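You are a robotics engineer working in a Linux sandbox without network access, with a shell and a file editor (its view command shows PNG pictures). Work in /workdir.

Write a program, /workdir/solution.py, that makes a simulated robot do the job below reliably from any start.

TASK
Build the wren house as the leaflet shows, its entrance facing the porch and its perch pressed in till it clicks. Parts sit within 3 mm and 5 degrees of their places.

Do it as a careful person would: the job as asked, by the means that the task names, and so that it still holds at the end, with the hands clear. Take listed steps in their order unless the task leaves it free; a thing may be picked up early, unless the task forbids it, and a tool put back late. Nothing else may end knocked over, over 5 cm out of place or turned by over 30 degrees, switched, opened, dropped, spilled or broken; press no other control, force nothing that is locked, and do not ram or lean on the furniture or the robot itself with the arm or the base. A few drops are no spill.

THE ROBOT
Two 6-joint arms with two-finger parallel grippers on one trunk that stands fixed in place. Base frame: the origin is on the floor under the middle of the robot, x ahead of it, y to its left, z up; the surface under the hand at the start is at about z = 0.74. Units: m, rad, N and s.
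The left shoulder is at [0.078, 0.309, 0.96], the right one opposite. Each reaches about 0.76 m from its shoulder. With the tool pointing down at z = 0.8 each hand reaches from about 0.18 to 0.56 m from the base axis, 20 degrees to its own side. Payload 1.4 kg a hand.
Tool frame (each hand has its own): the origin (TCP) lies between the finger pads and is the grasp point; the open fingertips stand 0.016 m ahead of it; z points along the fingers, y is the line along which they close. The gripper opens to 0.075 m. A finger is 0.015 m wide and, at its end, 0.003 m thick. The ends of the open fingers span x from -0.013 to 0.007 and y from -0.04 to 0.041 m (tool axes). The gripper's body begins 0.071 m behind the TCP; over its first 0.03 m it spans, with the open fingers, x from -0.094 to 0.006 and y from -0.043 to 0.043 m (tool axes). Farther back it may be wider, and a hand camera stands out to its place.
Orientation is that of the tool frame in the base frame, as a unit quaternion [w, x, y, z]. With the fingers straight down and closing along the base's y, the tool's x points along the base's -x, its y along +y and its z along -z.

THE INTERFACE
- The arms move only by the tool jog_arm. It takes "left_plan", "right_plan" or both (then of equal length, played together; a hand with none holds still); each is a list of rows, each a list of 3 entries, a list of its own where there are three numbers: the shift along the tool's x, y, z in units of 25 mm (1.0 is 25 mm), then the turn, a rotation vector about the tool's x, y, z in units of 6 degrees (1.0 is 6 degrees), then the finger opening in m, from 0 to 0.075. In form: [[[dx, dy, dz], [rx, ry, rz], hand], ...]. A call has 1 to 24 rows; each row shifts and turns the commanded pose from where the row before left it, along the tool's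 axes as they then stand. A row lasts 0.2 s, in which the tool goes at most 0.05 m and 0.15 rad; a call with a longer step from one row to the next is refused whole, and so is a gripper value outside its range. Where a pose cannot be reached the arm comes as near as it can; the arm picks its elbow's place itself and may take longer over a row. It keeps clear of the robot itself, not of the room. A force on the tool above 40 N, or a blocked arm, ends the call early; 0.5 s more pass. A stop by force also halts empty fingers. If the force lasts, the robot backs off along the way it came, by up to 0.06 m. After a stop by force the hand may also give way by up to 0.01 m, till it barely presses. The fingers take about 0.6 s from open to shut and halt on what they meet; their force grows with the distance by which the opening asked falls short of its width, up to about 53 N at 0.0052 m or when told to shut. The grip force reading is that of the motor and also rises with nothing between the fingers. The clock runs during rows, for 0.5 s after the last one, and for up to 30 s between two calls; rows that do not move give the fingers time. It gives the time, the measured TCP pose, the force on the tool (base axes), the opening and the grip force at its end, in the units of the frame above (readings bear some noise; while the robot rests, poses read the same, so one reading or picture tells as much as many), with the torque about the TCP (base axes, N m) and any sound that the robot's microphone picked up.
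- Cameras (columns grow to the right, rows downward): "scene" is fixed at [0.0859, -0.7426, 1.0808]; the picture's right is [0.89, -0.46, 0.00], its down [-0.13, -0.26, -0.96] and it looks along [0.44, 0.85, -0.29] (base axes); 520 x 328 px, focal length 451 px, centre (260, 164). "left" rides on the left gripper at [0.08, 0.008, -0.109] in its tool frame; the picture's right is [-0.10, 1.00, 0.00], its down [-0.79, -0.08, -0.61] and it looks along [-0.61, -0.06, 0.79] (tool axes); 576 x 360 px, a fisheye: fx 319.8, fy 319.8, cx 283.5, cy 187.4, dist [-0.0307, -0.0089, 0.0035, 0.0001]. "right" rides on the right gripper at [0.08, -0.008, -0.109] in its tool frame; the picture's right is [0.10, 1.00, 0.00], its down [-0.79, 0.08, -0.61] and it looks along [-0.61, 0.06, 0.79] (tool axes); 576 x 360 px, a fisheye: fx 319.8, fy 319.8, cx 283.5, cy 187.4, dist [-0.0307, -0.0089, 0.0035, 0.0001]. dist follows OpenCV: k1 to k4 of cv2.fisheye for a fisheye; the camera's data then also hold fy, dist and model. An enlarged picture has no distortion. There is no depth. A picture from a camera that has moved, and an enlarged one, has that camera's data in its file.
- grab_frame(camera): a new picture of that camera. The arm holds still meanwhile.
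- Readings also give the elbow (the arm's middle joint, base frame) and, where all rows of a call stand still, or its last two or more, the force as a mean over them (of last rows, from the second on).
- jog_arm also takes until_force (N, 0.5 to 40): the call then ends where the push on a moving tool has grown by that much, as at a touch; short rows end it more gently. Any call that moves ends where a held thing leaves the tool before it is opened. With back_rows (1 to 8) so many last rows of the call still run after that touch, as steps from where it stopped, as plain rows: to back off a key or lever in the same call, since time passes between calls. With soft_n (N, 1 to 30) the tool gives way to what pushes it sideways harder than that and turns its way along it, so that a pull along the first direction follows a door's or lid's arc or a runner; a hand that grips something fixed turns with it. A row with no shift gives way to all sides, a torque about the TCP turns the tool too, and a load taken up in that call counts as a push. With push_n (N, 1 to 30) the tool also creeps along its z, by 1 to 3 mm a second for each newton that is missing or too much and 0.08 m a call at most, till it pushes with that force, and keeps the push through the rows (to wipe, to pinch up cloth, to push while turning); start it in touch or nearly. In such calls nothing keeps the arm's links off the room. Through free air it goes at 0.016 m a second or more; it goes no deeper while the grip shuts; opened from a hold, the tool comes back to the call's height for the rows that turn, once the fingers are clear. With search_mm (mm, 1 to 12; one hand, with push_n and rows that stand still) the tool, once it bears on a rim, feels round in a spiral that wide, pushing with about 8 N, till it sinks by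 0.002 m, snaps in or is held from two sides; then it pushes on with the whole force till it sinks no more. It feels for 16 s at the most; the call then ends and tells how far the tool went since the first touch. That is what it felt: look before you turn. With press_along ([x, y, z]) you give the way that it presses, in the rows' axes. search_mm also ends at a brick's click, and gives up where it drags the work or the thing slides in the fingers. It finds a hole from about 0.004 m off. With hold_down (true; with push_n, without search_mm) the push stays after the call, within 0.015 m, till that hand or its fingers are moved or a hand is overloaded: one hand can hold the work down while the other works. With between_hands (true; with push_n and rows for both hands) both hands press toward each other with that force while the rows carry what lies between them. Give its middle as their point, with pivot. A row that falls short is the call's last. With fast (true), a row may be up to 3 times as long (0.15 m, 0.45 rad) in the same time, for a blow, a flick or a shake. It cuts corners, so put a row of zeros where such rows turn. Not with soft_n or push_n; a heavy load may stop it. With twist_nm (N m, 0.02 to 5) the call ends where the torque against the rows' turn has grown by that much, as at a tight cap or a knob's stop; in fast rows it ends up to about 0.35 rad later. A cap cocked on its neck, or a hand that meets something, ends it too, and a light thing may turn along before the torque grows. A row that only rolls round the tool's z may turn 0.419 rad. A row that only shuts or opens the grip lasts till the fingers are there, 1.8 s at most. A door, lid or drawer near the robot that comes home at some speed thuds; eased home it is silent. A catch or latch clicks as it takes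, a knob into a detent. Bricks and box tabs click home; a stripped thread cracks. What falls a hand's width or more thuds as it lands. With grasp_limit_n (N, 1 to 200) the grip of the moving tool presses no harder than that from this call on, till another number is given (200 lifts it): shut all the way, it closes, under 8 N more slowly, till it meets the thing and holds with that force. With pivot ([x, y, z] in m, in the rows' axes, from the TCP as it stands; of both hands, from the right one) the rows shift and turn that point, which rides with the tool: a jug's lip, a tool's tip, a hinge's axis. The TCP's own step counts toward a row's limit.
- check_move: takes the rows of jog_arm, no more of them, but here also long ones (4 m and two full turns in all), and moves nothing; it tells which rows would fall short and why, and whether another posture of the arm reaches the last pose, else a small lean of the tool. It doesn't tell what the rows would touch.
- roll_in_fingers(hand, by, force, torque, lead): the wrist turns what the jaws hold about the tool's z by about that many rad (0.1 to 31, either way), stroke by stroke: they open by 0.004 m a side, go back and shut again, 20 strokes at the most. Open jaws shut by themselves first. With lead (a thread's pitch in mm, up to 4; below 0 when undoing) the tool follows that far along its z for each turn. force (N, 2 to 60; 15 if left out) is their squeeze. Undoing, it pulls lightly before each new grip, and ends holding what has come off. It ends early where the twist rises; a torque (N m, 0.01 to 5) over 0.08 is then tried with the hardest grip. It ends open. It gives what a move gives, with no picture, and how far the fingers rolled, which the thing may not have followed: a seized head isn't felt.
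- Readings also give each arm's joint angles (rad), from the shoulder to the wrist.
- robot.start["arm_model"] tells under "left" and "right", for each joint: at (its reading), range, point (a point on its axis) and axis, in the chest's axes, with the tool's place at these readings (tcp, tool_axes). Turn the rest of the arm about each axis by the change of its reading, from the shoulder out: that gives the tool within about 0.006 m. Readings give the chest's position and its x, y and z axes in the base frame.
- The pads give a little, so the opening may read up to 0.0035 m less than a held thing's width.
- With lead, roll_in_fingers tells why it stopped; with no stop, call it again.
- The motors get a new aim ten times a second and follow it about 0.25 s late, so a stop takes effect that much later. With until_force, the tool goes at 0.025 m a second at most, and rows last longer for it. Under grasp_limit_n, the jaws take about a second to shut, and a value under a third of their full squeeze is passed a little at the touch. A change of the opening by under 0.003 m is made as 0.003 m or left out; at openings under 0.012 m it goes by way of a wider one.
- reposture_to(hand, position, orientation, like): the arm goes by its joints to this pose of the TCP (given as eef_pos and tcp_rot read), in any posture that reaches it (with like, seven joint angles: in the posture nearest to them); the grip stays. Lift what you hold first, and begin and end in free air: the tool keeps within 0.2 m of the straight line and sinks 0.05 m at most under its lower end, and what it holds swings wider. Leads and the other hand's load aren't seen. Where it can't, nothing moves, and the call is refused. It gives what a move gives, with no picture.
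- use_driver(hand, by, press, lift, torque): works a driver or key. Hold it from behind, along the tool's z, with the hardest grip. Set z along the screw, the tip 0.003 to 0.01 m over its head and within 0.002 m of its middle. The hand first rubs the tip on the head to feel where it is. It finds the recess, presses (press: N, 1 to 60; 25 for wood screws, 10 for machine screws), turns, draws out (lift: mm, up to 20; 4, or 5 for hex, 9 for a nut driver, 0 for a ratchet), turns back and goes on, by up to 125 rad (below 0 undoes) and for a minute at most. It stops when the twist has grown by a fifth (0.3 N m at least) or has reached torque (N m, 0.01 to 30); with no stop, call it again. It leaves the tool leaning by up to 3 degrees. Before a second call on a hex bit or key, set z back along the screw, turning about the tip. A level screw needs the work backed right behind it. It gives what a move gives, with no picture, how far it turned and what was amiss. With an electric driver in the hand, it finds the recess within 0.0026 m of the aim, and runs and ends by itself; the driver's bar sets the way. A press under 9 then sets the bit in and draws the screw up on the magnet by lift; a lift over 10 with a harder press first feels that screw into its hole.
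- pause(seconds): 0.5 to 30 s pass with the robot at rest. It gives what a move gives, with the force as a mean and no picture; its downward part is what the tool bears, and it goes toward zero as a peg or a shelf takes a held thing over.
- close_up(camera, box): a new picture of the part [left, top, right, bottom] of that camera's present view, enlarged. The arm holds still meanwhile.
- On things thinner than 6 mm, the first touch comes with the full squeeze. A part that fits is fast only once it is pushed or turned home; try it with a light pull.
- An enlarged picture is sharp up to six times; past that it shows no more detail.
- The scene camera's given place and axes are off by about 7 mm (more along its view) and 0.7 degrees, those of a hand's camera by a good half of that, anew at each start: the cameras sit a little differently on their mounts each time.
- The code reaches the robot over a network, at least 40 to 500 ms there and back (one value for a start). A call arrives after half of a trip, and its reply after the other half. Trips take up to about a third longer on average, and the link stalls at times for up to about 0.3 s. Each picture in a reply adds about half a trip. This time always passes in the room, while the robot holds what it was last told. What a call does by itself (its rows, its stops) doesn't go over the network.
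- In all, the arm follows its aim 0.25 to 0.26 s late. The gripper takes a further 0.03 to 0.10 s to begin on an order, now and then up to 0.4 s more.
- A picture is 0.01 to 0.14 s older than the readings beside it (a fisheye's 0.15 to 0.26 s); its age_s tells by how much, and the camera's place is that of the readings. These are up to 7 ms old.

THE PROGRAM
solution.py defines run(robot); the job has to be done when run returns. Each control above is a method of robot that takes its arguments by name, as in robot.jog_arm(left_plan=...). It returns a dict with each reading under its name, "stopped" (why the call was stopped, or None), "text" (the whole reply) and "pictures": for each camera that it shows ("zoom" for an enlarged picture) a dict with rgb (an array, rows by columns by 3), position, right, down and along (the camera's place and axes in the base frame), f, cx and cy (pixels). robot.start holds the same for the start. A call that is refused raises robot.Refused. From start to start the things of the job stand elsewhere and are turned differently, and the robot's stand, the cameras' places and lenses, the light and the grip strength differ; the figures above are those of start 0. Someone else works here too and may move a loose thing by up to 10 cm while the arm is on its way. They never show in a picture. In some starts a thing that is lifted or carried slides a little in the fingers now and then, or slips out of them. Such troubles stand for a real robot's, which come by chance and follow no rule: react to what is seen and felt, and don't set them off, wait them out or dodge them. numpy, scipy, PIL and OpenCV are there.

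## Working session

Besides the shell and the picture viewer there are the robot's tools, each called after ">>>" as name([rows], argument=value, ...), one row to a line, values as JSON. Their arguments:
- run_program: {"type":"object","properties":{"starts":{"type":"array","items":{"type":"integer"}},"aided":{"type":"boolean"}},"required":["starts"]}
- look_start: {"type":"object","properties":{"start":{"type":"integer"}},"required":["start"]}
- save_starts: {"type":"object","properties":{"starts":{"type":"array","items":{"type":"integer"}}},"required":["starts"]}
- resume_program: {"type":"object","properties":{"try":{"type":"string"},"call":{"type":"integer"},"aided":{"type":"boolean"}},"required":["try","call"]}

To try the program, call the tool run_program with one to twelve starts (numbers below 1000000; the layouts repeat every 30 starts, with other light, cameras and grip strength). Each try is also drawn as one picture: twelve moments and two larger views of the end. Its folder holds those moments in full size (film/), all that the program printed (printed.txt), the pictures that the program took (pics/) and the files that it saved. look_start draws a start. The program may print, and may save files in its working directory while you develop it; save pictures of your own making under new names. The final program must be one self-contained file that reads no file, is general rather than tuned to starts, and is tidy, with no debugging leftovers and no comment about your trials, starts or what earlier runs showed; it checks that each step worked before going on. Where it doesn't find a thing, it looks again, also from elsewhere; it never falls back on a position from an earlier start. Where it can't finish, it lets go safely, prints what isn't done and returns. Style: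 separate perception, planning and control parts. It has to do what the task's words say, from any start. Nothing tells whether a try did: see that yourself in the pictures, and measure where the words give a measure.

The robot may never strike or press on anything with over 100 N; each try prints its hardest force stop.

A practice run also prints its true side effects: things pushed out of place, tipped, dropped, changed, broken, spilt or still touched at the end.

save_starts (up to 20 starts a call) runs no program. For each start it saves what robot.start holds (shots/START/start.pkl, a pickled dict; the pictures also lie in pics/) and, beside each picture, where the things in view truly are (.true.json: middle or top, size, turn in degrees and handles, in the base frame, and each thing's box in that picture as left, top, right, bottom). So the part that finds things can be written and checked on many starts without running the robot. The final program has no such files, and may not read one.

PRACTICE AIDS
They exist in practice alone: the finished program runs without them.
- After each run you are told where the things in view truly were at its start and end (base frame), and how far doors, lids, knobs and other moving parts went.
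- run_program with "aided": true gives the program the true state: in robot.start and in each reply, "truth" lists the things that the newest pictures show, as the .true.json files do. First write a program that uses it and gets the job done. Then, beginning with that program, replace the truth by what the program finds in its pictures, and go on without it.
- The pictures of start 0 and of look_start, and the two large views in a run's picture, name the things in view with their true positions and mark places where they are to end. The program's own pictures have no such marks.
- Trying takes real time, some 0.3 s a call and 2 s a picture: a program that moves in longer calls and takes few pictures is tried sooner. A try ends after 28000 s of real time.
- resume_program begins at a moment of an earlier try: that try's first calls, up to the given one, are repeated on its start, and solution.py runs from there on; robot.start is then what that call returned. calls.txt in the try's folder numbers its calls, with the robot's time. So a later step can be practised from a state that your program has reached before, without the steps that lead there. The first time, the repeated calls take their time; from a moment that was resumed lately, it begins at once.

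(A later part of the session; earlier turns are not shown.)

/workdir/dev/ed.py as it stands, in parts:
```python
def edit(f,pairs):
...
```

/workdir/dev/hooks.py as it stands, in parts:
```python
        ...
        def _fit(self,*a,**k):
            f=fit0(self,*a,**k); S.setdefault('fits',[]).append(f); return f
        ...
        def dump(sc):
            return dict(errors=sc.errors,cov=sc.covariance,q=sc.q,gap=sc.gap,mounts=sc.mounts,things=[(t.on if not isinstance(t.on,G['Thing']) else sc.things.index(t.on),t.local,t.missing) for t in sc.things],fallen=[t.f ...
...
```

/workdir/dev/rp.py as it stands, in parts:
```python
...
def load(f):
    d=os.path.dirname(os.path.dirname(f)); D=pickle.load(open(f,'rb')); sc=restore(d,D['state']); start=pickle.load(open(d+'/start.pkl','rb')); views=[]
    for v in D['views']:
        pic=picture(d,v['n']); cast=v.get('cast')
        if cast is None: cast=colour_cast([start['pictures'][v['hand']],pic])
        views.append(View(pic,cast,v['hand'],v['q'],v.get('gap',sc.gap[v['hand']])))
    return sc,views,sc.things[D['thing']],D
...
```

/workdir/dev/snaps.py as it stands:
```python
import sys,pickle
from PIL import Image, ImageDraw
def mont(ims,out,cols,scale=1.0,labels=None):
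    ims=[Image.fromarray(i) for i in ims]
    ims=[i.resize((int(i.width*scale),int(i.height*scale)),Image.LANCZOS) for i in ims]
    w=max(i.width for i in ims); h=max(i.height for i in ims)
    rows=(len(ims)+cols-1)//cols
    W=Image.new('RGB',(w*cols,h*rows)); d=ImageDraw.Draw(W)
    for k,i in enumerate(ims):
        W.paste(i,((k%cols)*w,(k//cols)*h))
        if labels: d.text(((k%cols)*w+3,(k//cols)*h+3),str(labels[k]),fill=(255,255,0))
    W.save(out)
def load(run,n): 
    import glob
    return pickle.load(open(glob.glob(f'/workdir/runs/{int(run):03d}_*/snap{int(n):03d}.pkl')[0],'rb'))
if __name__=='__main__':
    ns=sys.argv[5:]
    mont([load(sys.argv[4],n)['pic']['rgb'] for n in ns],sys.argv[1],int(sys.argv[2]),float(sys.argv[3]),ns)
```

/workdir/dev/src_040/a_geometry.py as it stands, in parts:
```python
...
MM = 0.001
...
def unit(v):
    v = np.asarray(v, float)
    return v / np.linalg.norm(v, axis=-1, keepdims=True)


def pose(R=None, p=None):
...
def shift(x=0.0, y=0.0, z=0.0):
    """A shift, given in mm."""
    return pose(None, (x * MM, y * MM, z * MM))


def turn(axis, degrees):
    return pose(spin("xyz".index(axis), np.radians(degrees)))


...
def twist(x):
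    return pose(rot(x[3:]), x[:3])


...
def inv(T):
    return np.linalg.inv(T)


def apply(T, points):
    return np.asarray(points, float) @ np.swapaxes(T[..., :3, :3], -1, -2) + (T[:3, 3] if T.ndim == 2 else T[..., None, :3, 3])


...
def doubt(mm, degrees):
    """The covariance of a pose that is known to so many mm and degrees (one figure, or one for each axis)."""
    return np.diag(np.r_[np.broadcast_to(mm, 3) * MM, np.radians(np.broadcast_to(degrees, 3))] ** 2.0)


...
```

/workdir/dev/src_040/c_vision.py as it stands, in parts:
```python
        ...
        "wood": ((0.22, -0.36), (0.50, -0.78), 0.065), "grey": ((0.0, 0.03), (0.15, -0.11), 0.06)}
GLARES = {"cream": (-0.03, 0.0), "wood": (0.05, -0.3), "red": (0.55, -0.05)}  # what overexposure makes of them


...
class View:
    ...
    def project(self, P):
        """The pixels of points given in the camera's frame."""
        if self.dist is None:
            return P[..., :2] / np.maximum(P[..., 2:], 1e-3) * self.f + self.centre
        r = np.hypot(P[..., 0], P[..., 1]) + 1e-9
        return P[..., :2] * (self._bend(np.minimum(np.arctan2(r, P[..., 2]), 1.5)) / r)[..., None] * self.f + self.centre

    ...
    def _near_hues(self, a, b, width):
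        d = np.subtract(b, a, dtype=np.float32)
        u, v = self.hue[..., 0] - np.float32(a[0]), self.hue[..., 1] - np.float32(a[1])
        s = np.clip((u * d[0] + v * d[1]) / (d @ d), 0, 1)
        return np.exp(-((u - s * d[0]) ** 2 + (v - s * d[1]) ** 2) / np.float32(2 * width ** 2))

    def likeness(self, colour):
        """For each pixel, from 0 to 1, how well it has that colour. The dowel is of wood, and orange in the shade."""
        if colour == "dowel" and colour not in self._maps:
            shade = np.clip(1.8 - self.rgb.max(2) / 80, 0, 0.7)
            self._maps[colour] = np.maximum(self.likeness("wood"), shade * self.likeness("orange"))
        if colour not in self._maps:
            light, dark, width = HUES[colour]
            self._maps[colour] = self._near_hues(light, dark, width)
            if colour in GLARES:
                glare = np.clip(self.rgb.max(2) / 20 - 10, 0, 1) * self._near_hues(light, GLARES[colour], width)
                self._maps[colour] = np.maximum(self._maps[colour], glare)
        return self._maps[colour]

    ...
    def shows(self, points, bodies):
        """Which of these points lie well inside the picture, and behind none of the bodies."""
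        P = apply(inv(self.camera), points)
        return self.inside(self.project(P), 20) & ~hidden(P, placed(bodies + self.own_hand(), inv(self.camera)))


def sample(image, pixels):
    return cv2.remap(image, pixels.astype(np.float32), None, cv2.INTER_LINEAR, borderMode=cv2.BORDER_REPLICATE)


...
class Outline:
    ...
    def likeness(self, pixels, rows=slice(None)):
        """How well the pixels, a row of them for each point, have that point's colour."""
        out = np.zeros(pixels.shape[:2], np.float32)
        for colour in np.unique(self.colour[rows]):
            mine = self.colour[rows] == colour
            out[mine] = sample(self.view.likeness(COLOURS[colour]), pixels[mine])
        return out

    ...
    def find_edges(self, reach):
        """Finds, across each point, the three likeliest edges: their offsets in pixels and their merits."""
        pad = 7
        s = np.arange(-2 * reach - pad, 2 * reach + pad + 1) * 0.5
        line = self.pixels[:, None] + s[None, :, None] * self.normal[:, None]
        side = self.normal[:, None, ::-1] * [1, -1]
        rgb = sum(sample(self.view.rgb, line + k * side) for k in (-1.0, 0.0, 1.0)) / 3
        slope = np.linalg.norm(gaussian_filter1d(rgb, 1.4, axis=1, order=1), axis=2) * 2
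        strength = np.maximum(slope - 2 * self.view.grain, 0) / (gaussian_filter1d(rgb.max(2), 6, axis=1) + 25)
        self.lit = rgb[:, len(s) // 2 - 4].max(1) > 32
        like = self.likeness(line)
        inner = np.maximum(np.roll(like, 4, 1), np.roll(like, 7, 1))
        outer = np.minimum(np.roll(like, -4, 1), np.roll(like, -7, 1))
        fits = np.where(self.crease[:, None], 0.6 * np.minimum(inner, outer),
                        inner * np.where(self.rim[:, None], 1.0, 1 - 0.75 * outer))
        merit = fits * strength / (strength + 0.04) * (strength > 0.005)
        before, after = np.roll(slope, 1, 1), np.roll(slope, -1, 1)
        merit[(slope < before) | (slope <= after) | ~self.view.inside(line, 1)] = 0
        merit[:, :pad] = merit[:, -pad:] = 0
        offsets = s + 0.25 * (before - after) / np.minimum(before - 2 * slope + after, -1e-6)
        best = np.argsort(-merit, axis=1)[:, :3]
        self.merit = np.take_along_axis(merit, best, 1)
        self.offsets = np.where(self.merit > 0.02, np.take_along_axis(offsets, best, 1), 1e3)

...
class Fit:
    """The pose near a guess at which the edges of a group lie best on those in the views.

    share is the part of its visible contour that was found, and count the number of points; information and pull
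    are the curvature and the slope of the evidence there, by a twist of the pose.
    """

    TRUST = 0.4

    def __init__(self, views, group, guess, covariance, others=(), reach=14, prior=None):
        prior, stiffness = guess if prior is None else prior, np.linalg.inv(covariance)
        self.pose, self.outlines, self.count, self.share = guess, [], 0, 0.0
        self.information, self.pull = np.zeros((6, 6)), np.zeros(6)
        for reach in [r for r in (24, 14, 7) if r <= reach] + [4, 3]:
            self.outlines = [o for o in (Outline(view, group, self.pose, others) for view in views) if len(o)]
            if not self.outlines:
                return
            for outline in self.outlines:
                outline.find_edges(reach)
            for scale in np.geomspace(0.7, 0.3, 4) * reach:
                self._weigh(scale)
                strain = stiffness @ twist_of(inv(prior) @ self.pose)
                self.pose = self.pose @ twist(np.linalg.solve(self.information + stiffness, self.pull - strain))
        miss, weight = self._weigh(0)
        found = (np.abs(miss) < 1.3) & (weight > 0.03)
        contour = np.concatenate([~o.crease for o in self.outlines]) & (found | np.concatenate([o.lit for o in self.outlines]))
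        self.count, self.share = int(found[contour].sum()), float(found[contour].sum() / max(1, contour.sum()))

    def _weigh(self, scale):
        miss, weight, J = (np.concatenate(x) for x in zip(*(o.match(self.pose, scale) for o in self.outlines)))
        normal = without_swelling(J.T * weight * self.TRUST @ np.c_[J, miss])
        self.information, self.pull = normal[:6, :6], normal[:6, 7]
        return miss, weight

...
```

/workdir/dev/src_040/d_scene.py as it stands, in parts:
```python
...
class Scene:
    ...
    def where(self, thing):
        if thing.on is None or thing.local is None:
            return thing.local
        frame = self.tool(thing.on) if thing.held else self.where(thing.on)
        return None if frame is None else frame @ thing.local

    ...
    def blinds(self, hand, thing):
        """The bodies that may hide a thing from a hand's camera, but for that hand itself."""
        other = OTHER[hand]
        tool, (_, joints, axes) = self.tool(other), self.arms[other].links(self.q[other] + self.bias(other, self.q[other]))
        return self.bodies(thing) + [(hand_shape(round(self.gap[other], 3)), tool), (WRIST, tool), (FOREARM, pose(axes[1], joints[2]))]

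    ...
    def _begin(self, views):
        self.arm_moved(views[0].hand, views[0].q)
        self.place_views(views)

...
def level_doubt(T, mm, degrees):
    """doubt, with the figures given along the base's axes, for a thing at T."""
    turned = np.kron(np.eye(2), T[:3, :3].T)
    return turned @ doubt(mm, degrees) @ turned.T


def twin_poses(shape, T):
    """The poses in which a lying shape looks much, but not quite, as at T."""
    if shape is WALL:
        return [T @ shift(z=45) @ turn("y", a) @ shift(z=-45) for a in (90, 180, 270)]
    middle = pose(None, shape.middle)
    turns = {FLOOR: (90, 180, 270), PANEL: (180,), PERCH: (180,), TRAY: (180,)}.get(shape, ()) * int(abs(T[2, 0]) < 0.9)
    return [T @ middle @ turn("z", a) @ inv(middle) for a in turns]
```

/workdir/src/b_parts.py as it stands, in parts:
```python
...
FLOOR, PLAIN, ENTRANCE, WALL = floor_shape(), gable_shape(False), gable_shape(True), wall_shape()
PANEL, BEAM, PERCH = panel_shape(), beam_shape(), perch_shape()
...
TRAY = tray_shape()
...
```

```bash
cd /workdir/dev; cat > t.py <<'E'
from rp import *
import sys
def detail(f):
    if not f.outlines: return 0
    miss,w=f._weigh(0); found=(np.abs(miss)<1.3)&(w>0.03)
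    rim=np.concatenate([o.rim for o in f.outlines])
    return (1+rim)@(1.3*found-0.3)
out=[]
fs=[f for r in sys.argv[2:] for k in (0,2,4,5,8,9,11) for f in sorted(glob.glob('/workdir/runs/%s*/v/*_sight_%d.pkl'%(r,k)))]
for f in fs:
    D=pickle.load(open(f,'rb')); on,local,missing=D['state']['things'][D['thing']]
    if on is not None or missing: continue
    if D['thing']==0 and any(t[0]==0 for t in D['state']['things']): continue
    sc,views,th,D=load(f)
    sc._begin(views); T=sc.where(th)
    f0=sc._fit(views,th,T,level_doubt(T,(4,4,2),(1,1,3)))
    if f0.share<0.5 or f0.count<25: continue
    fits=[sc._fit(views,th,G,level_doubt(G,(4,4,2),(1,1,3))) for G in [f0.pose]+twin_poses(th.shape,f0.pose)]
    if len(fits)>1: out.append((f,th.shape.name,th.fallen,np.array([detail(x) for x in fits]),np.array([x.merit for x in fits])))
pickle.dump(out,open(sys.argv[1],'wb')); print(len(out))
E
(time python t.py /tmp/a.pkl 035 037 031) 2>&1 | tail -4 & (time python t.py /tmp/b.pkl 030 040_start12 ) 2>&1 | tail -4; wait
cat > t1.py <<'E'
import pickle,numpy as np,sys
np.set_printoptions(precision=0,suppress=True,linewidth=220)
R=pickle.load(open('/tmp/a.pkl','rb'))+pickle.load(open('/tmp/b.pkl','rb'))
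for name in sorted({r[1] for r in R}):
    rows=[r for r in R if r[1]==name]
    d=np.array([r[3][0]-r[3][1:].max() for r in rows]); m=np.array([r[4][0]-r[4][1:].max() for r in rows])
    print(name,len(rows),'detail',np.percentile(d,[0,2,5,10,25,50]),'merit',np.percentile(m,[0,2,5,10,25,50]))
    for r,a,b in zip(rows,d,m):
        if a<-5 or b<-5: print('   ',r[0][14:],int(r[2]),r[3],r[4])
E
python t1.py | cut -c1-150 | head -90
```

```text
real	0m53.281s
user	0m47.678s
sys	0m1.474s

real	1m28.038s
user	1m19.147s
sys	0m2.779s
floor 180 detail [  0.  54.  82. 162. 296. 402.] merit [  0.  25.  41. 107. 320. 417.]
perch 94 detail [-61. -23.  14.  30.  50.  60.] merit [-116.  -69.   56.   69.   95.  113.]
    030_start139/v/088_sight_11.pkl 0 [ 93. 112.] [ 43. 105.]
    030_start139/v/089_sight_11.pkl 0 [ 73. 134.] [ 16. 133.]
    030_start182/v/096_sight_11.pkl 0 [105. 111.] [ 67. 109.]
    030_start182/v/097_sight_11.pkl 0 [ 79. 134.] [ 27. 134.]
roof panel 188 detail [ -2.  12.  39.  59.  86. 108.] merit [ 23.  58.  82.  91. 110. 135.]
tray 315 detail [-0.  7. 21. 36. 42. 44.] merit [  0.  10.  28.  50.  87. 104.]
wall 126 detail [-74. -71. -53. -25.  -5.   4.] merit [-87. -81. -61. -23.  -8.   9.]
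    035_start244/v/037_sight_4.pkl 1 [74. 96. 57. 86.] [54. 47. 17. 43.]
    035_start246/v/029_sight_4.pkl 1 [87. 99. 62. 79.] [87. 94. 41. 69.]
    035_start259/v/039_sight_4.pkl 1 [65. 91. 41. 63.] [65. 89. 18. 39.]
    035_start263/v/039_sight_4.pkl 1 [54. 76. 30. 61.] [43. 33. 10. 18.]
    035_start267/v/030_sight_4.pkl 1 [74. 90. 38. 62.] [74. 88. 16. 38.]
    035_start259/v/030_sight_5.pkl 1 [57. 62. 36. 66.] [24. 40. -6. 30.]
    035_start267/v/039_sight_5.pkl 1 [84. 96. 35. 76.] [75. 81.  7. 42.]
    037_start5/v/040_sight_4.pkl 1 [83. 90. 42. 73.] [81. 76. 12. 56.]
    037_start7/v/040_sight_4.pkl 1 [65. 81. 35. 78.] [65. 60.  7. 68.]
    037_start0/v/038_sight_5.pkl 1 [86. 94. 38. 72.] [78. 77. -1. 34.]
    037_start1/v/040_sight_5.pkl 1 [63. 86. 37. 88.] [60. 72. 13. 58.]
    037_start5/v/030_sight_5.pkl 1 [132. 111. 104. 123.] [76. 50. 29. 92.]
    037_start5/v/031_sight_5.pkl 1 [75. 91. 34. 61.] [58. 72. 10. 15.]
    030_start127/v/026_sight_4.pkl 0 [89. 97. 59. 82.] [89. 90. 33. 70.]
    030_start139/v/035_sight_4.pkl 0 [65. 73. 35. 66.] [65. 53.  6. 43.]
    030_start142/v/026_sight_4.pkl 0 [77. 93. 34. 65.] [77. 92.  3. 41.]
    030_start145/v/037_sight_4.pkl 0 [ 82.  93.  53. 111.] [61. 54. 15. 72.]
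    030_start153/v/037_sight_4.pkl 0 [66. 77. 45. 90.] [42. 29.  6. 38.]
    030_start153/v/038_sight_4.pkl 0 [74. 68. 43. 85.] [62. 44. 22. 63.]
    030_start124/v/028_sight_5.pkl 0 [116.  90.  78. 117.] [62. 40.  6. 76.]
    030_start127/v/035_sight_5.pkl 0 [ 88. 102.  55.  76.] [82. 92. 24. 42.]
    030_start129/v/042_sight_5.pkl 0 [72. 59. 46. 84.] [72. 33. 21. 78.]
    030_start147/v/038_sight_5.pkl 0 [73. 87. 36. 62.] [68. 78.  7. 33.]
    040_start12/v/042_sight_5.pkl 1 [74. 57. 52. 71.] [56. 37. 35. 69.]
    040_start12/v/043_sight_5.pkl 1 [ 78. 146.  50. 100.] [ 42. 114.  -8.  37.]
    040_start12/v/044_sight_5.pkl 1 [75. 56. 52. 71.] [60. 36. 39. 69.]
    040_start12/v/045_sight_5.pkl 1 [ 78. 147.  53. 100.] [ 40. 116.  -3.  40.]
    040_start12/v/046_sight_5.pkl 1 [70. 58. 55. 72.] [48. 39. 36. 70.]
    040_start12/v/047_sight_5.pkl 1 [ 77. 130.  52. 107.] [39. 96. -9. 50.]
    040_start12/v/048_sight_5.pkl 1 [74. 55. 55. 73.] [56. 33. 40. 72.]
    040_start12/v/049_sight_5.pkl 1 [ 76. 129.  46. 102.] [ 37.  89. -16.  40.]
    040_start12/v/050_sight_5.pkl 1 [64. 52. 50. 68.] [40. 30. 31. 63.]
    040_start12/v/051_sight_5.pkl 1 [ 74. 137.  47.  94.] [ 33. 114. -14.  27.]
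    040_start12/v/052_sight_5.pkl 1 [113.  66.  96. 115.] [ 83.  27.  78. 100.]
    040_start12/v/053_sight_5.pkl 1 [ 79. 129.  53. 103.] [ 43. 106.  -3.  42.]
    040_start12/v/054_sight_5.pkl 1 [112.  67.  95. 105.] [81. 26. 74. 90.]
    040_start12/v/055_sight_5.pkl 1 [ 74. 148.  48. 102.] [ 33. 120. -12.  41.]
    040_start12/v/056_sight_5.pkl 1 [112.  68.  98. 115.] [ 82.  29.  82. 102.]
    040_start12/v/057_sight_5.pkl 1 [100. 133.  52.  85.] [48. 95. -7. 27.]
    040_start12/v/058_sight_5.pkl 1 [68. 56. 52. 71.] [46. 36. 38. 69.]
    040_start12/v/059_sight_5.pkl 1 [ 78. 152.  53. 102.] [ 42. 124.  -2.  41.]
    040_start12/v/060_sight_5.pkl 1 [62. 55. 48. 67.] [38. 36. 32. 62.]
    040_start12/v/061_sight_5.pkl 1 [ 78. 150.  53. 103.] [ 40. 121.  -3.  44.]
    040_start12/v/062_sight_5.pkl 1 [72. 56. 55. 72.] [52. 34. 39. 70.]
```

```bash
cd /workdir/dev; python - <<'E'
from ed import edit
edit('c_vision.py',[
("""        outer = np.minimum(np.roll(like, -4, 1), np.roll(like, -7, 1))
""","""        outer = np.minimum(np.roll(like, -4, 1), np.roll(like, -7, 1))
        self.wrong_colour = self.lit & (inner[:, len(s) // 2] < 0.3)
"""),
("""    share is the part of its visible contour that was found, and count the number of points; information and pull
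    are the curvature and the slope of the evidence there, by a twist of the pose.
""","""    share is the part of its visible contour that was found, and count the number of points; detail weighs all the
    points, inner edges included. information and pull are the curvature and the slope of the evidence, by a twist.
"""),
("self.pose, self.outlines, self.count, self.share = guess, [], 0, 0.0","self.pose, self.outlines, self.count, self.share, self.detail = guess, [], 0, 0.0, 0.0"),
(("        contour = np.concatenate([~o.crease","\n    def _weigh(self, scale)"),"""        crease, rim, lit, wrong = np.hstack([(o.crease, o.rim, o.lit, o.wrong_colour) for o in self.outlines])
        contour = ~crease & (found | lit)
        self.count, self.share = int(found[contour].sum()), float(found[contour].sum() / max(1, contour.sum()))
        self.detail = float((1 + rim) @ np.where(found, 1, -0.3 - 1.2 * wrong))
""")])
edit('d_scene.py',[(("def twin_poses(shape, T):",None),'''def twin_poses(thing, T):
    """The poses in which a thing looks much, but not quite, as at T. Only one that has fallen can be upside down."""
    shape = thing.shape
    if shape is WALL:
        middle, turns = shift(z=45), [turn("y", a) for a in (90, 180, 270)]
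    elif shape is PANEL:
        middle, turns = shift(z=4), [turn(axis, 180) for axis in ("zxy" if thing.fallen else "z")]
    else:
        angles = {FLOOR: (90, 180, 270), PERCH: (180,), TRAY: (180,)}.get(shape, ()) * int(abs(T[2, 0]) < 0.9)
        middle, turns = pose(None, shape.middle), [turn("z", a) for a in angles]
    return [T @ middle @ R @ inv(middle) for R in turns]
''')])
E
cat > t.py <<'E'
from rp import *
import sys
out=[]
fs=[f for r in sys.argv[2:] for k in (0,2,4,5,8,9,11) for f in sorted(glob.glob('/workdir/runs/%s*/v/*_sight_%d.pkl'%(r,k)))]
for f in fs:
    D=pickle.load(open(f,'rb')); on,local,missing=D['state']['things'][D['thing']]
    if isinstance(on,int) or missing or (on is not None and D['thing'] not in (8,9)): continue
    if D['thing']==0 and any(t[0]==0 for t in D['state']['things']): continue
    sc,views,th,D=load(f); fallen=th.fallen; th.fallen=True
    sc._begin(views); T=sc.where(th)
    f0=sc._fit(views,th,T,level_doubt(T,(4,4,2),(1,1,3)))
    if f0.share<0.5 or f0.count<25: continue
    fits=[f0]+[sc._fit(views,th,G,doubt(3,2)) for G in twin_poses(th,f0.pose)]
    if len(fits)>1: out.append((f,th.shape.name+('H' if th.held else ''),fallen,np.array([x.detail for x in fits]),np.array([x.merit for x in fits])))
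pickle.dump(out,open(sys.argv[1],'wb')); print(len(out))
E
(time python t.py /tmp/a.pkl 035 037 031 040_start15 040_start16) 2>&1 | tail -4 & (time python t.py /tmp/b.pkl 030 040_start12 ) 2>&1 | tail -4; wait
sed -i 's/if a<-5 or b<-5: print.*/if a<-8 and (name!="wall" or "040" in r[0] or a<-20): print("   ",r[0][14:].replace("_start","s").replace("_sight",""),int(r[2]),r[3],int(a))/' t1.py; python t1.py | cut -c1-150 | head -120
```

```text
real	1m25.087s
user	1m21.126s
sys	0m2.198s

real	1m31.656s
user	1m27.568s
sys	0m2.468s
floor 199 detail [ -1.  50.  90. 167. 292. 406.] merit [ -1.  27.  46. 122. 326. 417.]
perch 94 detail [-91. -33.  18.  42.  71.  87.] merit [-114.  -57.   59.   74.   95.  111.]
    030s139/v/088_11.pkl 0 [ 88. 112.] -23
    030s139/v/089_11.pkl 0 [ 44. 132.] -88
    030s182/v/097_11.pkl 0 [ 43. 134.] -91
roof panel 233 detail [-143. -130. -119.  -51.   14.   50.] merit [-131. -107.  -83.  -51.  -11.   21.]
    035s259/v/056_8.pkl 0 [ 10. -64.  22. -40.] -11
    035s259/v/062_8.pkl 1 [230. 240. 193. 150.] -10
    035s242/v/062_9.pkl 1 [ 39. -82.  60. -24.] -20
    040s15/v/058_9.pkl 1 [272. 179. 301. 180.] -28
    040s15/v/059_9.pkl 1 [ 76.  73. 133.  42.] -56
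    040s15/v/060_9.pkl 1 [ 63.  62. 118.  18.] -54
    040s15/v/077_9.pkl 1 [188. 160. 268. 168.] -80
    040s15/v/078_9.pkl 1 [-23.  13.  95.  81.] -117
    040s15/v/079_9.pkl 1 [ 91.  -8. 159.  65.] -68
    040s15/v/080_9.pkl 1 [ -8. -70. 112.  57.] -120
    040s15/v/109_9.pkl 1 [ 19. -10.  32.  42.] -23
    040s15/v/126_9.pkl 1 [214. 183. 278. 160.] -64
    040s15/v/127_9.pkl 1 [203. 135. 267. 129.] -64
    040s15/v/133_9.pkl 1 [34. 15. 84. 40.] -50
    040s15/v/134_9.pkl 1 [150. 109. 202. 123.] -52
    040s15/v/135_9.pkl 1 [141.  69. 192. 109.] -51
    040s15/v/143_9.pkl 1 [156. 152. 219. 127.] -62
    040s15/v/144_9.pkl 1 [200. 136. 275. 140.] -75
    040s15/v/145_9.pkl 1 [158.  96. 241. 124.] -82
    040s16/v/054_8.pkl 1 [150. 220. 181. 276.] -125
    040s16/v/068_8.pkl 1 [ 26. -24.  45.  45.] -18
    040s16/v/075_8.pkl 1 [115. 190. 131. 251.] -136
    040s16/v/077_8.pkl 1 [109. 189. 125. 235.] -126
    040s16/v/079_8.pkl 1 [109. 189. 127. 235.] -126
    040s16/v/081_8.pkl 1 [190. 110. 232. 136.] -41
    040s16/v/083_8.pkl 1 [106. 189. 124. 235.] -128
    040s16/v/085_8.pkl 1 [113. 190. 122. 236.] -123
    040s16/v/087_8.pkl 1 [108. 192. 119. 241.] -132
    040s16/v/089_8.pkl 1 [109. 192. 123. 238.] -128
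    040s16/v/091_8.pkl 1 [108. 192. 125. 247.] -139
    040s16/v/093_8.pkl 1 [108. 191. 122. 246.] -137
    040s16/v/095_8.pkl 1 [108. 191. 122. 251.] -142
    030s126/v/092_9.pkl 0 [40. 11. 55. 46.] -14
    030s139/v/055_9.pkl 0 [  2. -49.  18. -13.] -15
    030s182/v/072_9.pkl 0 [206. 224. 172. 126.] -17
roof panelH 263 detail [-110.  -74.  -58.  -15.   20.   46.] merit [-106. -104.  -59.  -24.    0.   22.]
    035s242/v/056_9.pkl 0 [   3. -179.   38.  -61.] -35
    035s242/v/058_9.pkl 0 [ -17. -179.   18.  -67.] -35
    035s244/v/060_9.pkl 0 [172. 123. 185.  64.] -13
    035s246/v/064_9.pkl 0 [  41. -168.   70.  -56.] -28
    035s246/v/066_9.pkl 0 [  -9. -173.   30.  -66.] -38
    035s246/v/068_9.pkl 0 [ -13. -172.   20.  -56.] -32
    037s1/v/052_8.pkl 0 [140.  91. 150.  93.] -10
    037s7/v/061_8.pkl 0 [ 41. -89.  63.   5.] -22
    037s7/v/065_8.pkl 0 [ 29. -89.  44.   6.] -14
    040s15/v/061_9.pkl 0 [47. 42. 95. 37.] -48
    040s15/v/062_9.pkl 0 [171. 138. 234. 159.] -63
    040s15/v/063_9.pkl 0 [182. 140. 246. 135.] -64
    040s15/v/064_9.pkl 0 [-26. -14.  84.  30.] -110
    040s15/v/065_9.pkl 0 [198. 160. 272. 140.] -73
    040s15/v/067_9.pkl 0 [199. 161. 273. 144.] -73
    040s15/v/068_9.pkl 0 [-26. -14.  76.  18.] -101
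    040s15/v/069_9.pkl 0 [196. 158. 270. 150.] -74
    040s15/v/070_9.pkl 0 [-27. -14.  79.  23.] -105
    040s15/v/071_9.pkl 0 [198. 158. 272. 155.] -73
    040s15/v/072_9.pkl 0 [-22. -13.  80.  24.] -102
    040s15/v/073_9.pkl 0 [197. 159. 271. 149.] -73
    040s15/v/074_9.pkl 0 [-25. -12.  34.  26.] -58
    040s15/v/075_9.pkl 0 [194. 157. 268. 143.] -73
    030s127/v/056_8.pkl 0 [74.  5. 92. 61.] -18
    030s126/v/093_9.pkl 0 [ 77. -41. 139.  81.] -61
    030s126/v/097_9.pkl 0 [ 92. -16. 137.  70.] -45
    030s182/v/060_9.pkl 0 [ -25. -190.    8.  -67.] -33
    030s182/v/063_9.pkl 0 [149. 167. 108. 104.] -18
    030s182/v/066_9.pkl 0 [ -23. -184.    8.  -74.] -31
tray 365 detail [ -1.   1.  38.  62. 129. 180.] merit [ -2.   1.  16.  36.  81. 101.]
wall 134 detail [-103.  -95.  -89.  -23.   -7.   12.] merit [-88. -87. -78. -23.  -7.  10.]
    040s16/v/029_4.pkl 1 [ 69.  78. -14.  10.] -8
    040s16/v/038_5.pkl 1 [ 77.  87. -11.  14.] -9
    030s129/v/028_4.pkl 0 [ 81.  51.  13. 112.] -31
    030s129/v/029_4.pkl 0 [ 76.  35.  63. 124.] -47
    040s12/v/042_5.pkl 1 [56. 26. 25. 69.] -13
    040s12/v/043_5.pkl 1 [ 49. 140. -14.  58.] -90
    040s12/v/044_5.pkl 1 [60. 26. 30. 69.] -9
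    040s12/v/045_5.pkl 1 [ 49. 137. -17.  62.] -88
    040s12/v/046_5.pkl 1 [48. 27. 27. 70.] -22
    040s12/v/047_5.pkl 1 [ 42. 136. -14.  63.] -93
    040s12/v/048_5.pkl 1 [57. 26. 30. 72.] -14
    040s12/v/049_5.pkl 1 [ 36. 130. -10.  73.] -94
    040s12/v/050_5.pkl 1 [46. 22. 22. 65.] -19
    040s12/v/051_5.pkl 1 [ 39. 131. -17.  55.] -91
    040s12/v/052_5.pkl 1 [ 90.  13.  65. 103.] -13
    040s12/v/053_5.pkl 1 [ 54. 128.  -0.  77.] -74
    040s12/v/054_5.pkl 1 [ 91.  14.  61. 103.] -12
    040s12/v/055_5.pkl 1 [ 45. 148. -21.  52.] -103
    040s12/v/056_5.pkl 1 [ 95.  16.  66. 104.] -9
    040s12/v/057_5.pkl 1 [ 51. 118. -10.  36.] -67
    040s12/v/058_5.pkl 1 [46. 25. 27. 69.] -23
    040s12/v/059_5.pkl 1 [ 51. 147. -16.  65.] -95
    040s12/v/060_5.pkl 1 [40. 24. 22. 64.] -24
    040s12/v/061_5.pkl 1 [ 44. 143. -12.  63.] -99
    040s12/v/062_5.pkl 1 [52. 27. 28. 70.] -18
```

```bash
cd /workdir/dev; python - <<'E'
import cv2,glob,numpy as np
from snaps import mont
ims=[];L=[]
for r,ns in (('030_start129',(28,29)),('030_start126',(93,97)),('030_start182',(63,72)),('035_start242',(56,62))):
    for n in ns:
        i=cv2.imread('/workdir/runs/%s/v/%03d.jpg'%(r,n))[...,::-1]; ims.append(cv2.resize(i,None,fx=300/i.shape[0],fy=300/i.shape[0],interpolation=cv2.INTER_AREA)); L.append(r[9:]+':%d'%n)
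mont(ims,'/tmp/m.png',4,1.0,L)
E
```

```text
(no output)
```

View /tmp/m.png

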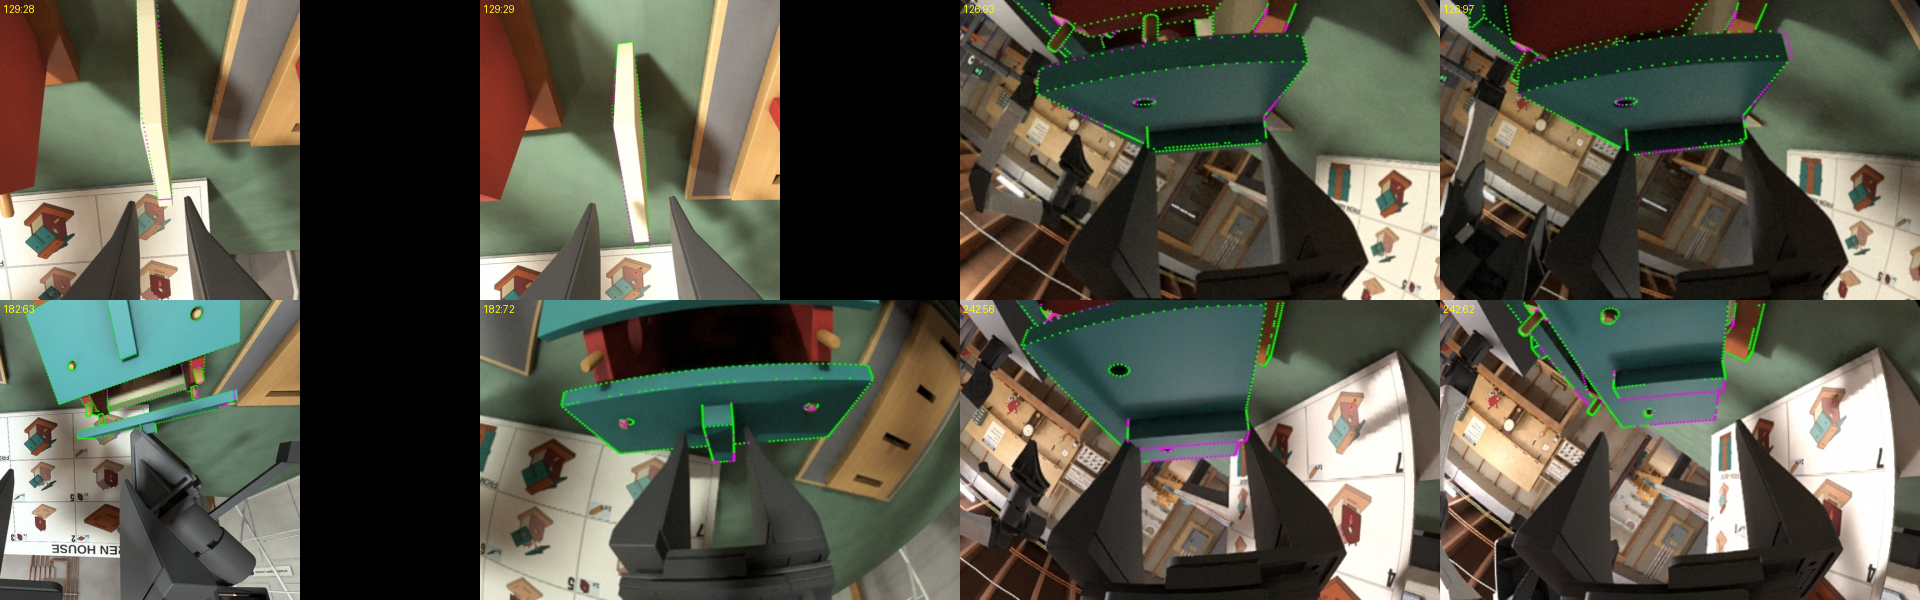

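```bash
cd /workdir/dev; cat > t2.py <<'E'
from rp import *
import sys
H=[];BG=[]
fs=[f for r in ('035','037','031','040_start13') for k in (8,9) for f in sorted(glob.glob('/workdir/runs/%s*/v/*_sight_%d.pkl'%(r,k)))]
g=np.array([(x,y,8) for x in range(-34,35,6) for y in range(-70,71,6) if abs(y)>12 and np.hypot(x-11,abs(y)-50)>8]+[(x,0,20) for x in range(-34,18,3)])*MM
for f in fs:
    sc,views,th,D=load(f)
    if th.on is sc.house or th.missing: continue
    sc._begin(views); T=sc.where(th); v=views[0]
    f0=sc._fit(views,th,T,doubt(4,3))
    if f0.share<0.5: continue
    P=apply(f0.pose,g); ok=v.shows(P,sc.blinds(v.hand,th)+[(PANEL,f0.pose)])
    if ok.sum()<10: continue
    px=v.project(apply(inv(v.camera),P[ok]))[None]; h=sample(v.hue,px)[0]; e=unit(apply(inv(f0.pose),v.camera[:3,3]))[2]
    H.append((f[14:],e,f0.share,h,sample(v.likeness('teal'),px)[0],sample(v.rgb,px)[0].max(1)))
pickle.dump(H,open('/tmp/h.pkl','wb'))
np.set_printoptions(precision=2,suppress=True)
print(len(H)); 
for r in sorted(H,key=lambda r:(r[4]>0.4).mean())[:28]: print(r[0][:22],'%.2f %.2f %.2f'%(r[1],r[2],(r[4]>0.4).mean()),np.percentile(r[3][:,0],[50,90]),np.percentile(r[3][:,1],[10,50,90]),int(np.median(r[5])))
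E
python t2.py
```

```text
247
040_start13/v/102_sigh 0.26 0.57 0.23 [-0.19 -0.14] [-0.06 -0.02 -0.01] 100
040_start13/v/100_sigh 0.26 0.57 0.24 [-0.21 -0.16] [-0.07 -0.02 -0.01] 103
035_start253/v/056_sig 0.62 0.60 0.25 [-0.26 -0.19] [-0.03 -0.02 -0.01] 129
040_start13/v/098_sigh 0.26 0.58 0.26 [-0.22 -0.16] [-0.08 -0.02 -0.01] 101
035_start246/v/068_sig 0.46 0.57 0.26 [-0.28 -0.17] [-0.05 -0.03 -0.02] 92
040_start13/v/079_sigh 0.57 0.58 0.26 [-0.26 -0.17] [-0.02 -0.02 -0.01] 122
035_start253/v/062_sig 0.30 0.57 0.27 [-0.23 -0.16] [-0.06 -0.02 -0.01] 109
035_start246/v/066_sig 0.46 0.55 0.27 [-0.28 -0.17] [-0.05 -0.03 -0.02] 94
035_start259/v/056_sig 0.35 0.58 0.28 [-0.29 -0.22] [-0.04 -0.03 -0.02] 115
035_start253/v/058_sig 0.30 0.58 0.28 [-0.25 -0.18] [-0.05 -0.02 -0.01] 114
035_start253/v/060_sig 0.30 0.61 0.29 [-0.24 -0.18] [-0.05 -0.02 -0.01] 110
040_start13/v/090_sigh 0.56 0.60 0.32 [-0.27 -0.18] [-0.02 -0.02 -0.01] 128
040_start13/v/074_sigh 0.56 0.61 0.32 [-0.27 -0.17] [-0.02 -0.01 -0.01] 119
035_start246/v/064_sig 0.46 0.60 0.33 [-0.3  -0.19] [-0.04 -0.03 -0.02] 95
040_start13/v/085_sigh 0.55 0.60 0.33 [-0.26 -0.17] [-0.02 -0.01 -0.01] 121
035_start242/v/056_sig 0.45 0.54 0.34 [-0.3  -0.19] [-0.03 -0.02 -0.01] 103
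040_start13/v/096_sigh 0.54 0.60 0.34 [-0.27 -0.17] [-0.02 -0.01 -0.01] 133
040_start13/v/069_sigh 0.54 0.61 0.36 [-0.3  -0.17] [-0.02 -0.01 -0.01] 119
035_start242/v/062_sig 0.60 0.66 0.39 [-0.31 -0.23] [-0.03 -0.02 -0.02] 120
035_start246/v/070_sig 0.60 0.62 0.47 [-0.36 -0.23] [-0.05 -0.03 -0.02] 119
040_start13/v/091_sigh 0.26 0.74 0.50 [-0.37 -0.26] [-0.02 -0.01 -0.01] 193
037_start5/v/055_sight 0.10 0.83 0.52 [-0.37 -0.06] [-0.17 -0.05 -0.03] 77
040_start13/v/097_sigh 0.27 0.73 0.53 [-0.38 -0.28] [-0.02 -0.01 -0.01] 186
035_start251/v/053_sig 0.80 0.88 0.54 [-0.37 -0.34] [-0.11 -0.02 -0.02] 217
040_start13/v/075_sigh 0.27 0.73 0.54 [-0.38 -0.28] [-0.02 -0.01 -0.01] 183
037_start7/v/063_sight 0.58 0.64 0.55 [-0.41 -0.18] [-0.05 -0.03 -0.02] 93
040_start13/v/080_sigh 0.27 0.73 0.55 [-0.38 -0.28] [-0.02 -0.01 -0.01] 171
040_start13/v/086_sigh 0.27 0.65 0.55 [-0.38 -0.28] [-0.02 -0.01 -0.01] 184
```

```bash
cd /workdir/dev; python - <<'E'
from ed import edit
edit('c_vision.py',[
("""GLARES = {"cream": (-0.03, 0.0), "wood": (0.05, -0.3), "red": (0.55, -0.05)}  # what overexposure makes of them
""","""
# What overexposure or sheen makes of them: the line's far end, its width, and the brightness at which that begins
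GLARES = {"cream": ((-0.03, 0.0), 0.06, 200), "wood": ((0.05, -0.3), 0.065, 200), "red": ((0.55, -0.05), 0.13, 200),
          "teal": ((-0.2, -0.02), 0.05, 55)}
"""),
("""                glare = np.clip(self.rgb.max(2) / 20 - 10, 0, 1) * self._near_hues(light, GLARES[colour], width)
""","""                pale, width, bright = GLARES[colour]
                glare = np.clip((self.rgb.max(2) - bright) / 20, 0, 1) * self._near_hues(light, pale, width)
""")])
E
python t2.py | head -12
cat > t.py <<'E'
from rp import *
import sys
out=[]
fs=[f for r in sys.argv[2:] for k in (4,5,8,9) for f in sorted(glob.glob('/workdir/runs/%s*/v/*_sight_%d.pkl'%(r,k)))]
for f in fs:
    D=pickle.load(open(f,'rb')); on,local,missing=D['state']['things'][D['thing']]
    if isinstance(on,int) or missing or (on is not None and D['thing'] not in (8,9)): continue
    sc,views,th,D=load(f); fallen=th.fallen; th.fallen=True
    sc._begin(views); T=sc.where(th)
    f0=sc._fit(views,th,T,level_doubt(T,(4,4,2),(1,1,3)))
    if f0.share<0.5 or f0.count<25: continue
    fits=[f0]+[sc._fit(views,th,G,doubt(3,2)) for G in twin_poses(th,f0.pose)]
    e=unit(apply(inv(f0.pose),views[0].camera[:3,3])-th.shape.middle)[2 if th.shape is PANEL else 1]
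    if len(fits)>1: out.append((f,th.shape.name+('H' if th.held else ''),fallen,np.array([x.detail for x in fits]),np.array([x.share for x in fits]),e))
pickle.dump(out,open(sys.argv[1],'wb')); print(len(out))
E
(time python t.py /tmp/a.pkl 035 037 031 040_start15 040_start16) 2>&1 | tail -4 & (time python t.py /tmp/b.pkl 030 040_start12 ) 2>&1 | tail -4; wait
cat > t1.py <<'E'
import pickle,numpy as np,sys
np.set_printoptions(precision=0,suppress=True,linewidth=220)
R=pickle.load(open('/tmp/a.pkl','rb'))+pickle.load(open('/tmp/b.pkl','rb'))
for name in sorted({r[1] for r in R}):
    rows=[r for r in R if r[1]==name]
    d=np.array([r[3][0]-r[3][1:].max() for r in rows])
    print(name,len(rows),'detail',np.percentile(d,[0,2,5,10,25,50]),'share',100*np.percentile([r[4][0] for r in rows],[0,2,5,10,25,50]))
    print(' | '.join('%s %d e%.2f s%.2f'%(r[0][14:].replace("_start","s").replace("/v/",":")[:11],-a,r[5],r[4][np.argmax(r[3])]) for r,a in zip(rows,d) if a<-10))
E
python t1.py
```

```text
251
037_start5/v/055_sight 0.10 0.84 0.70 [-0.37 -0.05] [-0.17 -0.05 -0.03] 78
040_start13/v/102_sigh 0.27 0.82 0.72 [-0.17 -0.07] [-0.04 -0.02 -0.01] 104
037_start5/v/057_sight 0.13 0.90 0.77 [-0.42 -0.22] [-0.12 -0.06 -0.04] 77
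040_start13/v/098_sigh 0.27 0.80 0.79 [-0.19 -0.08] [-0.03 -0.02 -0.01] 105
037_start7/v/064_sight 0.08 0.96 0.79 [-0.37 -0.16] [-0.11 -0.06 -0.03] 92
037_start0/v/060_sight 0.13 0.94 0.80 [-0.44 -0.3 ] [-0.09 -0.05 -0.03] 78
040_start13/v/100_sigh 0.27 0.88 0.81 [-0.19 -0.08] [-0.03 -0.02 -0.01] 108
035_start246/v/069_sig 0.11 0.93 0.81 [-0.42 -0.27] [-0.11 -0.06 -0.04] 87
037_start7/v/066_sight 0.12 0.92 0.83 [-0.4  -0.25] [-0.11 -0.06 -0.04] 85
035_start267/v/064_sig 0.28 0.84 0.84 [-0.43 -0.35] [-0.08 -0.05 -0.03] 66
037_start0/v/062_sight 0.15 0.96 0.85 [-0.46 -0.35] [-0.07 -0.04 -0.03] 79

real	0m47.826s
user	0m46.106s
sys	0m1.231s

real	0m54.106s
user	0m52.704s
sys	0m1.038s
roof panel 235 detail [-143. -131.  -96.  -46.   31.   53.] share [50. 64. 72. 77. 82. 89.]
040s15:058_ 28 e-0.68 s0.92 | 040s15:059_ 59 e-0.06 s0.98 | 040s15:060_ 53 e-0.09 s0.98 | 040s15:077_ 82 e0.88 s0.99 | 040s15:078_ 120 e-0.01 s0.89 | 040s15:079_ 48 e0.57 s0.99 | 040s15:080_ 66 e0.42 s0.96 | 040s15:109_ 20 e-0.18 s0.64 | 040s15:126_ 64 e0.64 s1.00 | 040s15:127_ 64 e0.57 s0.98 | 040s15:133_ 41 e0.38 s0.91 | 040s15:134_ 52 e0.98 s0.99 | 040s15:135_ 51 e1.00 s0.99 | 040s15:143_ 62 e0.64 s1.00 | 040s15:144_ 72 e0.39 s0.95 | 040s15:145_ 85 e0.25 s0.83 | 040s16:054_ 125 e-0.70 s0.83 | 040s16:075_ 136 e-0.97 s0.88 | 040s16:077_ 126 e-0.97 s0.82 | 040s16:079_ 127 e-0.97 s0.83 | 040s16:081_ 41 e-0.97 s0.81 | 040s16:083_ 129 e-0.97 s0.83 | 040s16:085_ 123 e-0.97 s0.83 | 040s16:087_ 133 e-0.97 s0.84 | 040s16:089_ 129 e-0.97 s0.83 | 040s16:091_ 140 e-0.97 s0.86 | 040s16:093_ 137 e-0.97 s0.86 | 040s16:095_ 142 e-0.97 s0.87 | 030s182:072 10 e0.41 s0.71
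roof panelH 266 detail [-104.  -74.  -37.    2.   23.   48.] share [56. 62. 73. 77. 86. 91.]
037s1:052_s 12 e0.93 s0.86 | 040s15:061_ 48 e-0.09 s0.98 | 040s15:062_ 60 e0.74 s0.98 | 040s15:063_ 64 e0.59 s0.97 | 040s15:065_ 73 e0.85 s1.00 | 040s15:067_ 73 e0.85 s1.00 | 040s15:068_ 98 e-0.08 s0.74 | 040s15:069_ 74 e0.86 s1.00 | 040s15:070_ 104 e-0.08 s0.81 | 040s15:071_ 73 e0.86 s1.00 | 040s15:072_ 101 e-0.08 s0.72 | 040s15:073_ 73 e0.86 s1.00 | 040s15:074_ 59 e-0.08 s0.70 | 040s15:075_ 73 e0.86 s1.00 | 030s126:097 45 e0.19 s0.80
wall 134 detail [-103.  -95.  -89.  -23.   -7.   12.] share [68. 70. 72. 75. 88. 98.]
035s267:030 15 e-0.04 s0.99 | 035s259:030 16 e-0.03 s0.79 | 037s5:030_s 13 e0.66 s0.98 | 037s5:031_s 14 e-0.04 s0.86 | 030s129:028 31 e0.03 s0.89 | 030s129:029 47 e0.05 s0.89 | 030s142:026 17 e-0.05 s0.92 | 030s124:028 17 e0.41 s0.86 | 040s12:042_ 13 e0.07 s0.97 | 040s12:043_ 90 e0.06 s0.95 | 040s12:045_ 88 e0.07 s0.95 | 040s12:046_ 22 e0.04 s0.97 | 040s12:047_ 93 e0.09 s0.95 | 040s12:048_ 14 e0.04 s0.99 | 040s12:049_ 94 e0.08 s0.91 | 040s12:050_ 19 e0.05 s0.95 | 040s12:051_ 91 e0.08 s0.93 | 040s12:052_ 13 e0.03 s0.95 | 040s12:053_ 74 e0.07 s0.95 | 040s12:054_ 12 e0.05 s0.95 | 040s12:055_ 103 e0.05 s0.96 | 040s12:057_ 67 e0.07 s0.89 | 040s12:058_ 23 e0.05 s0.97 | 040s12:059_ 95 e0.06 s0.97 | 040s12:060_ 24 e0.04 s0.94 | 040s12:061_ 99 e0.06 s0.96 | 040s12:062_ 18 e0.05 s0.97
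```

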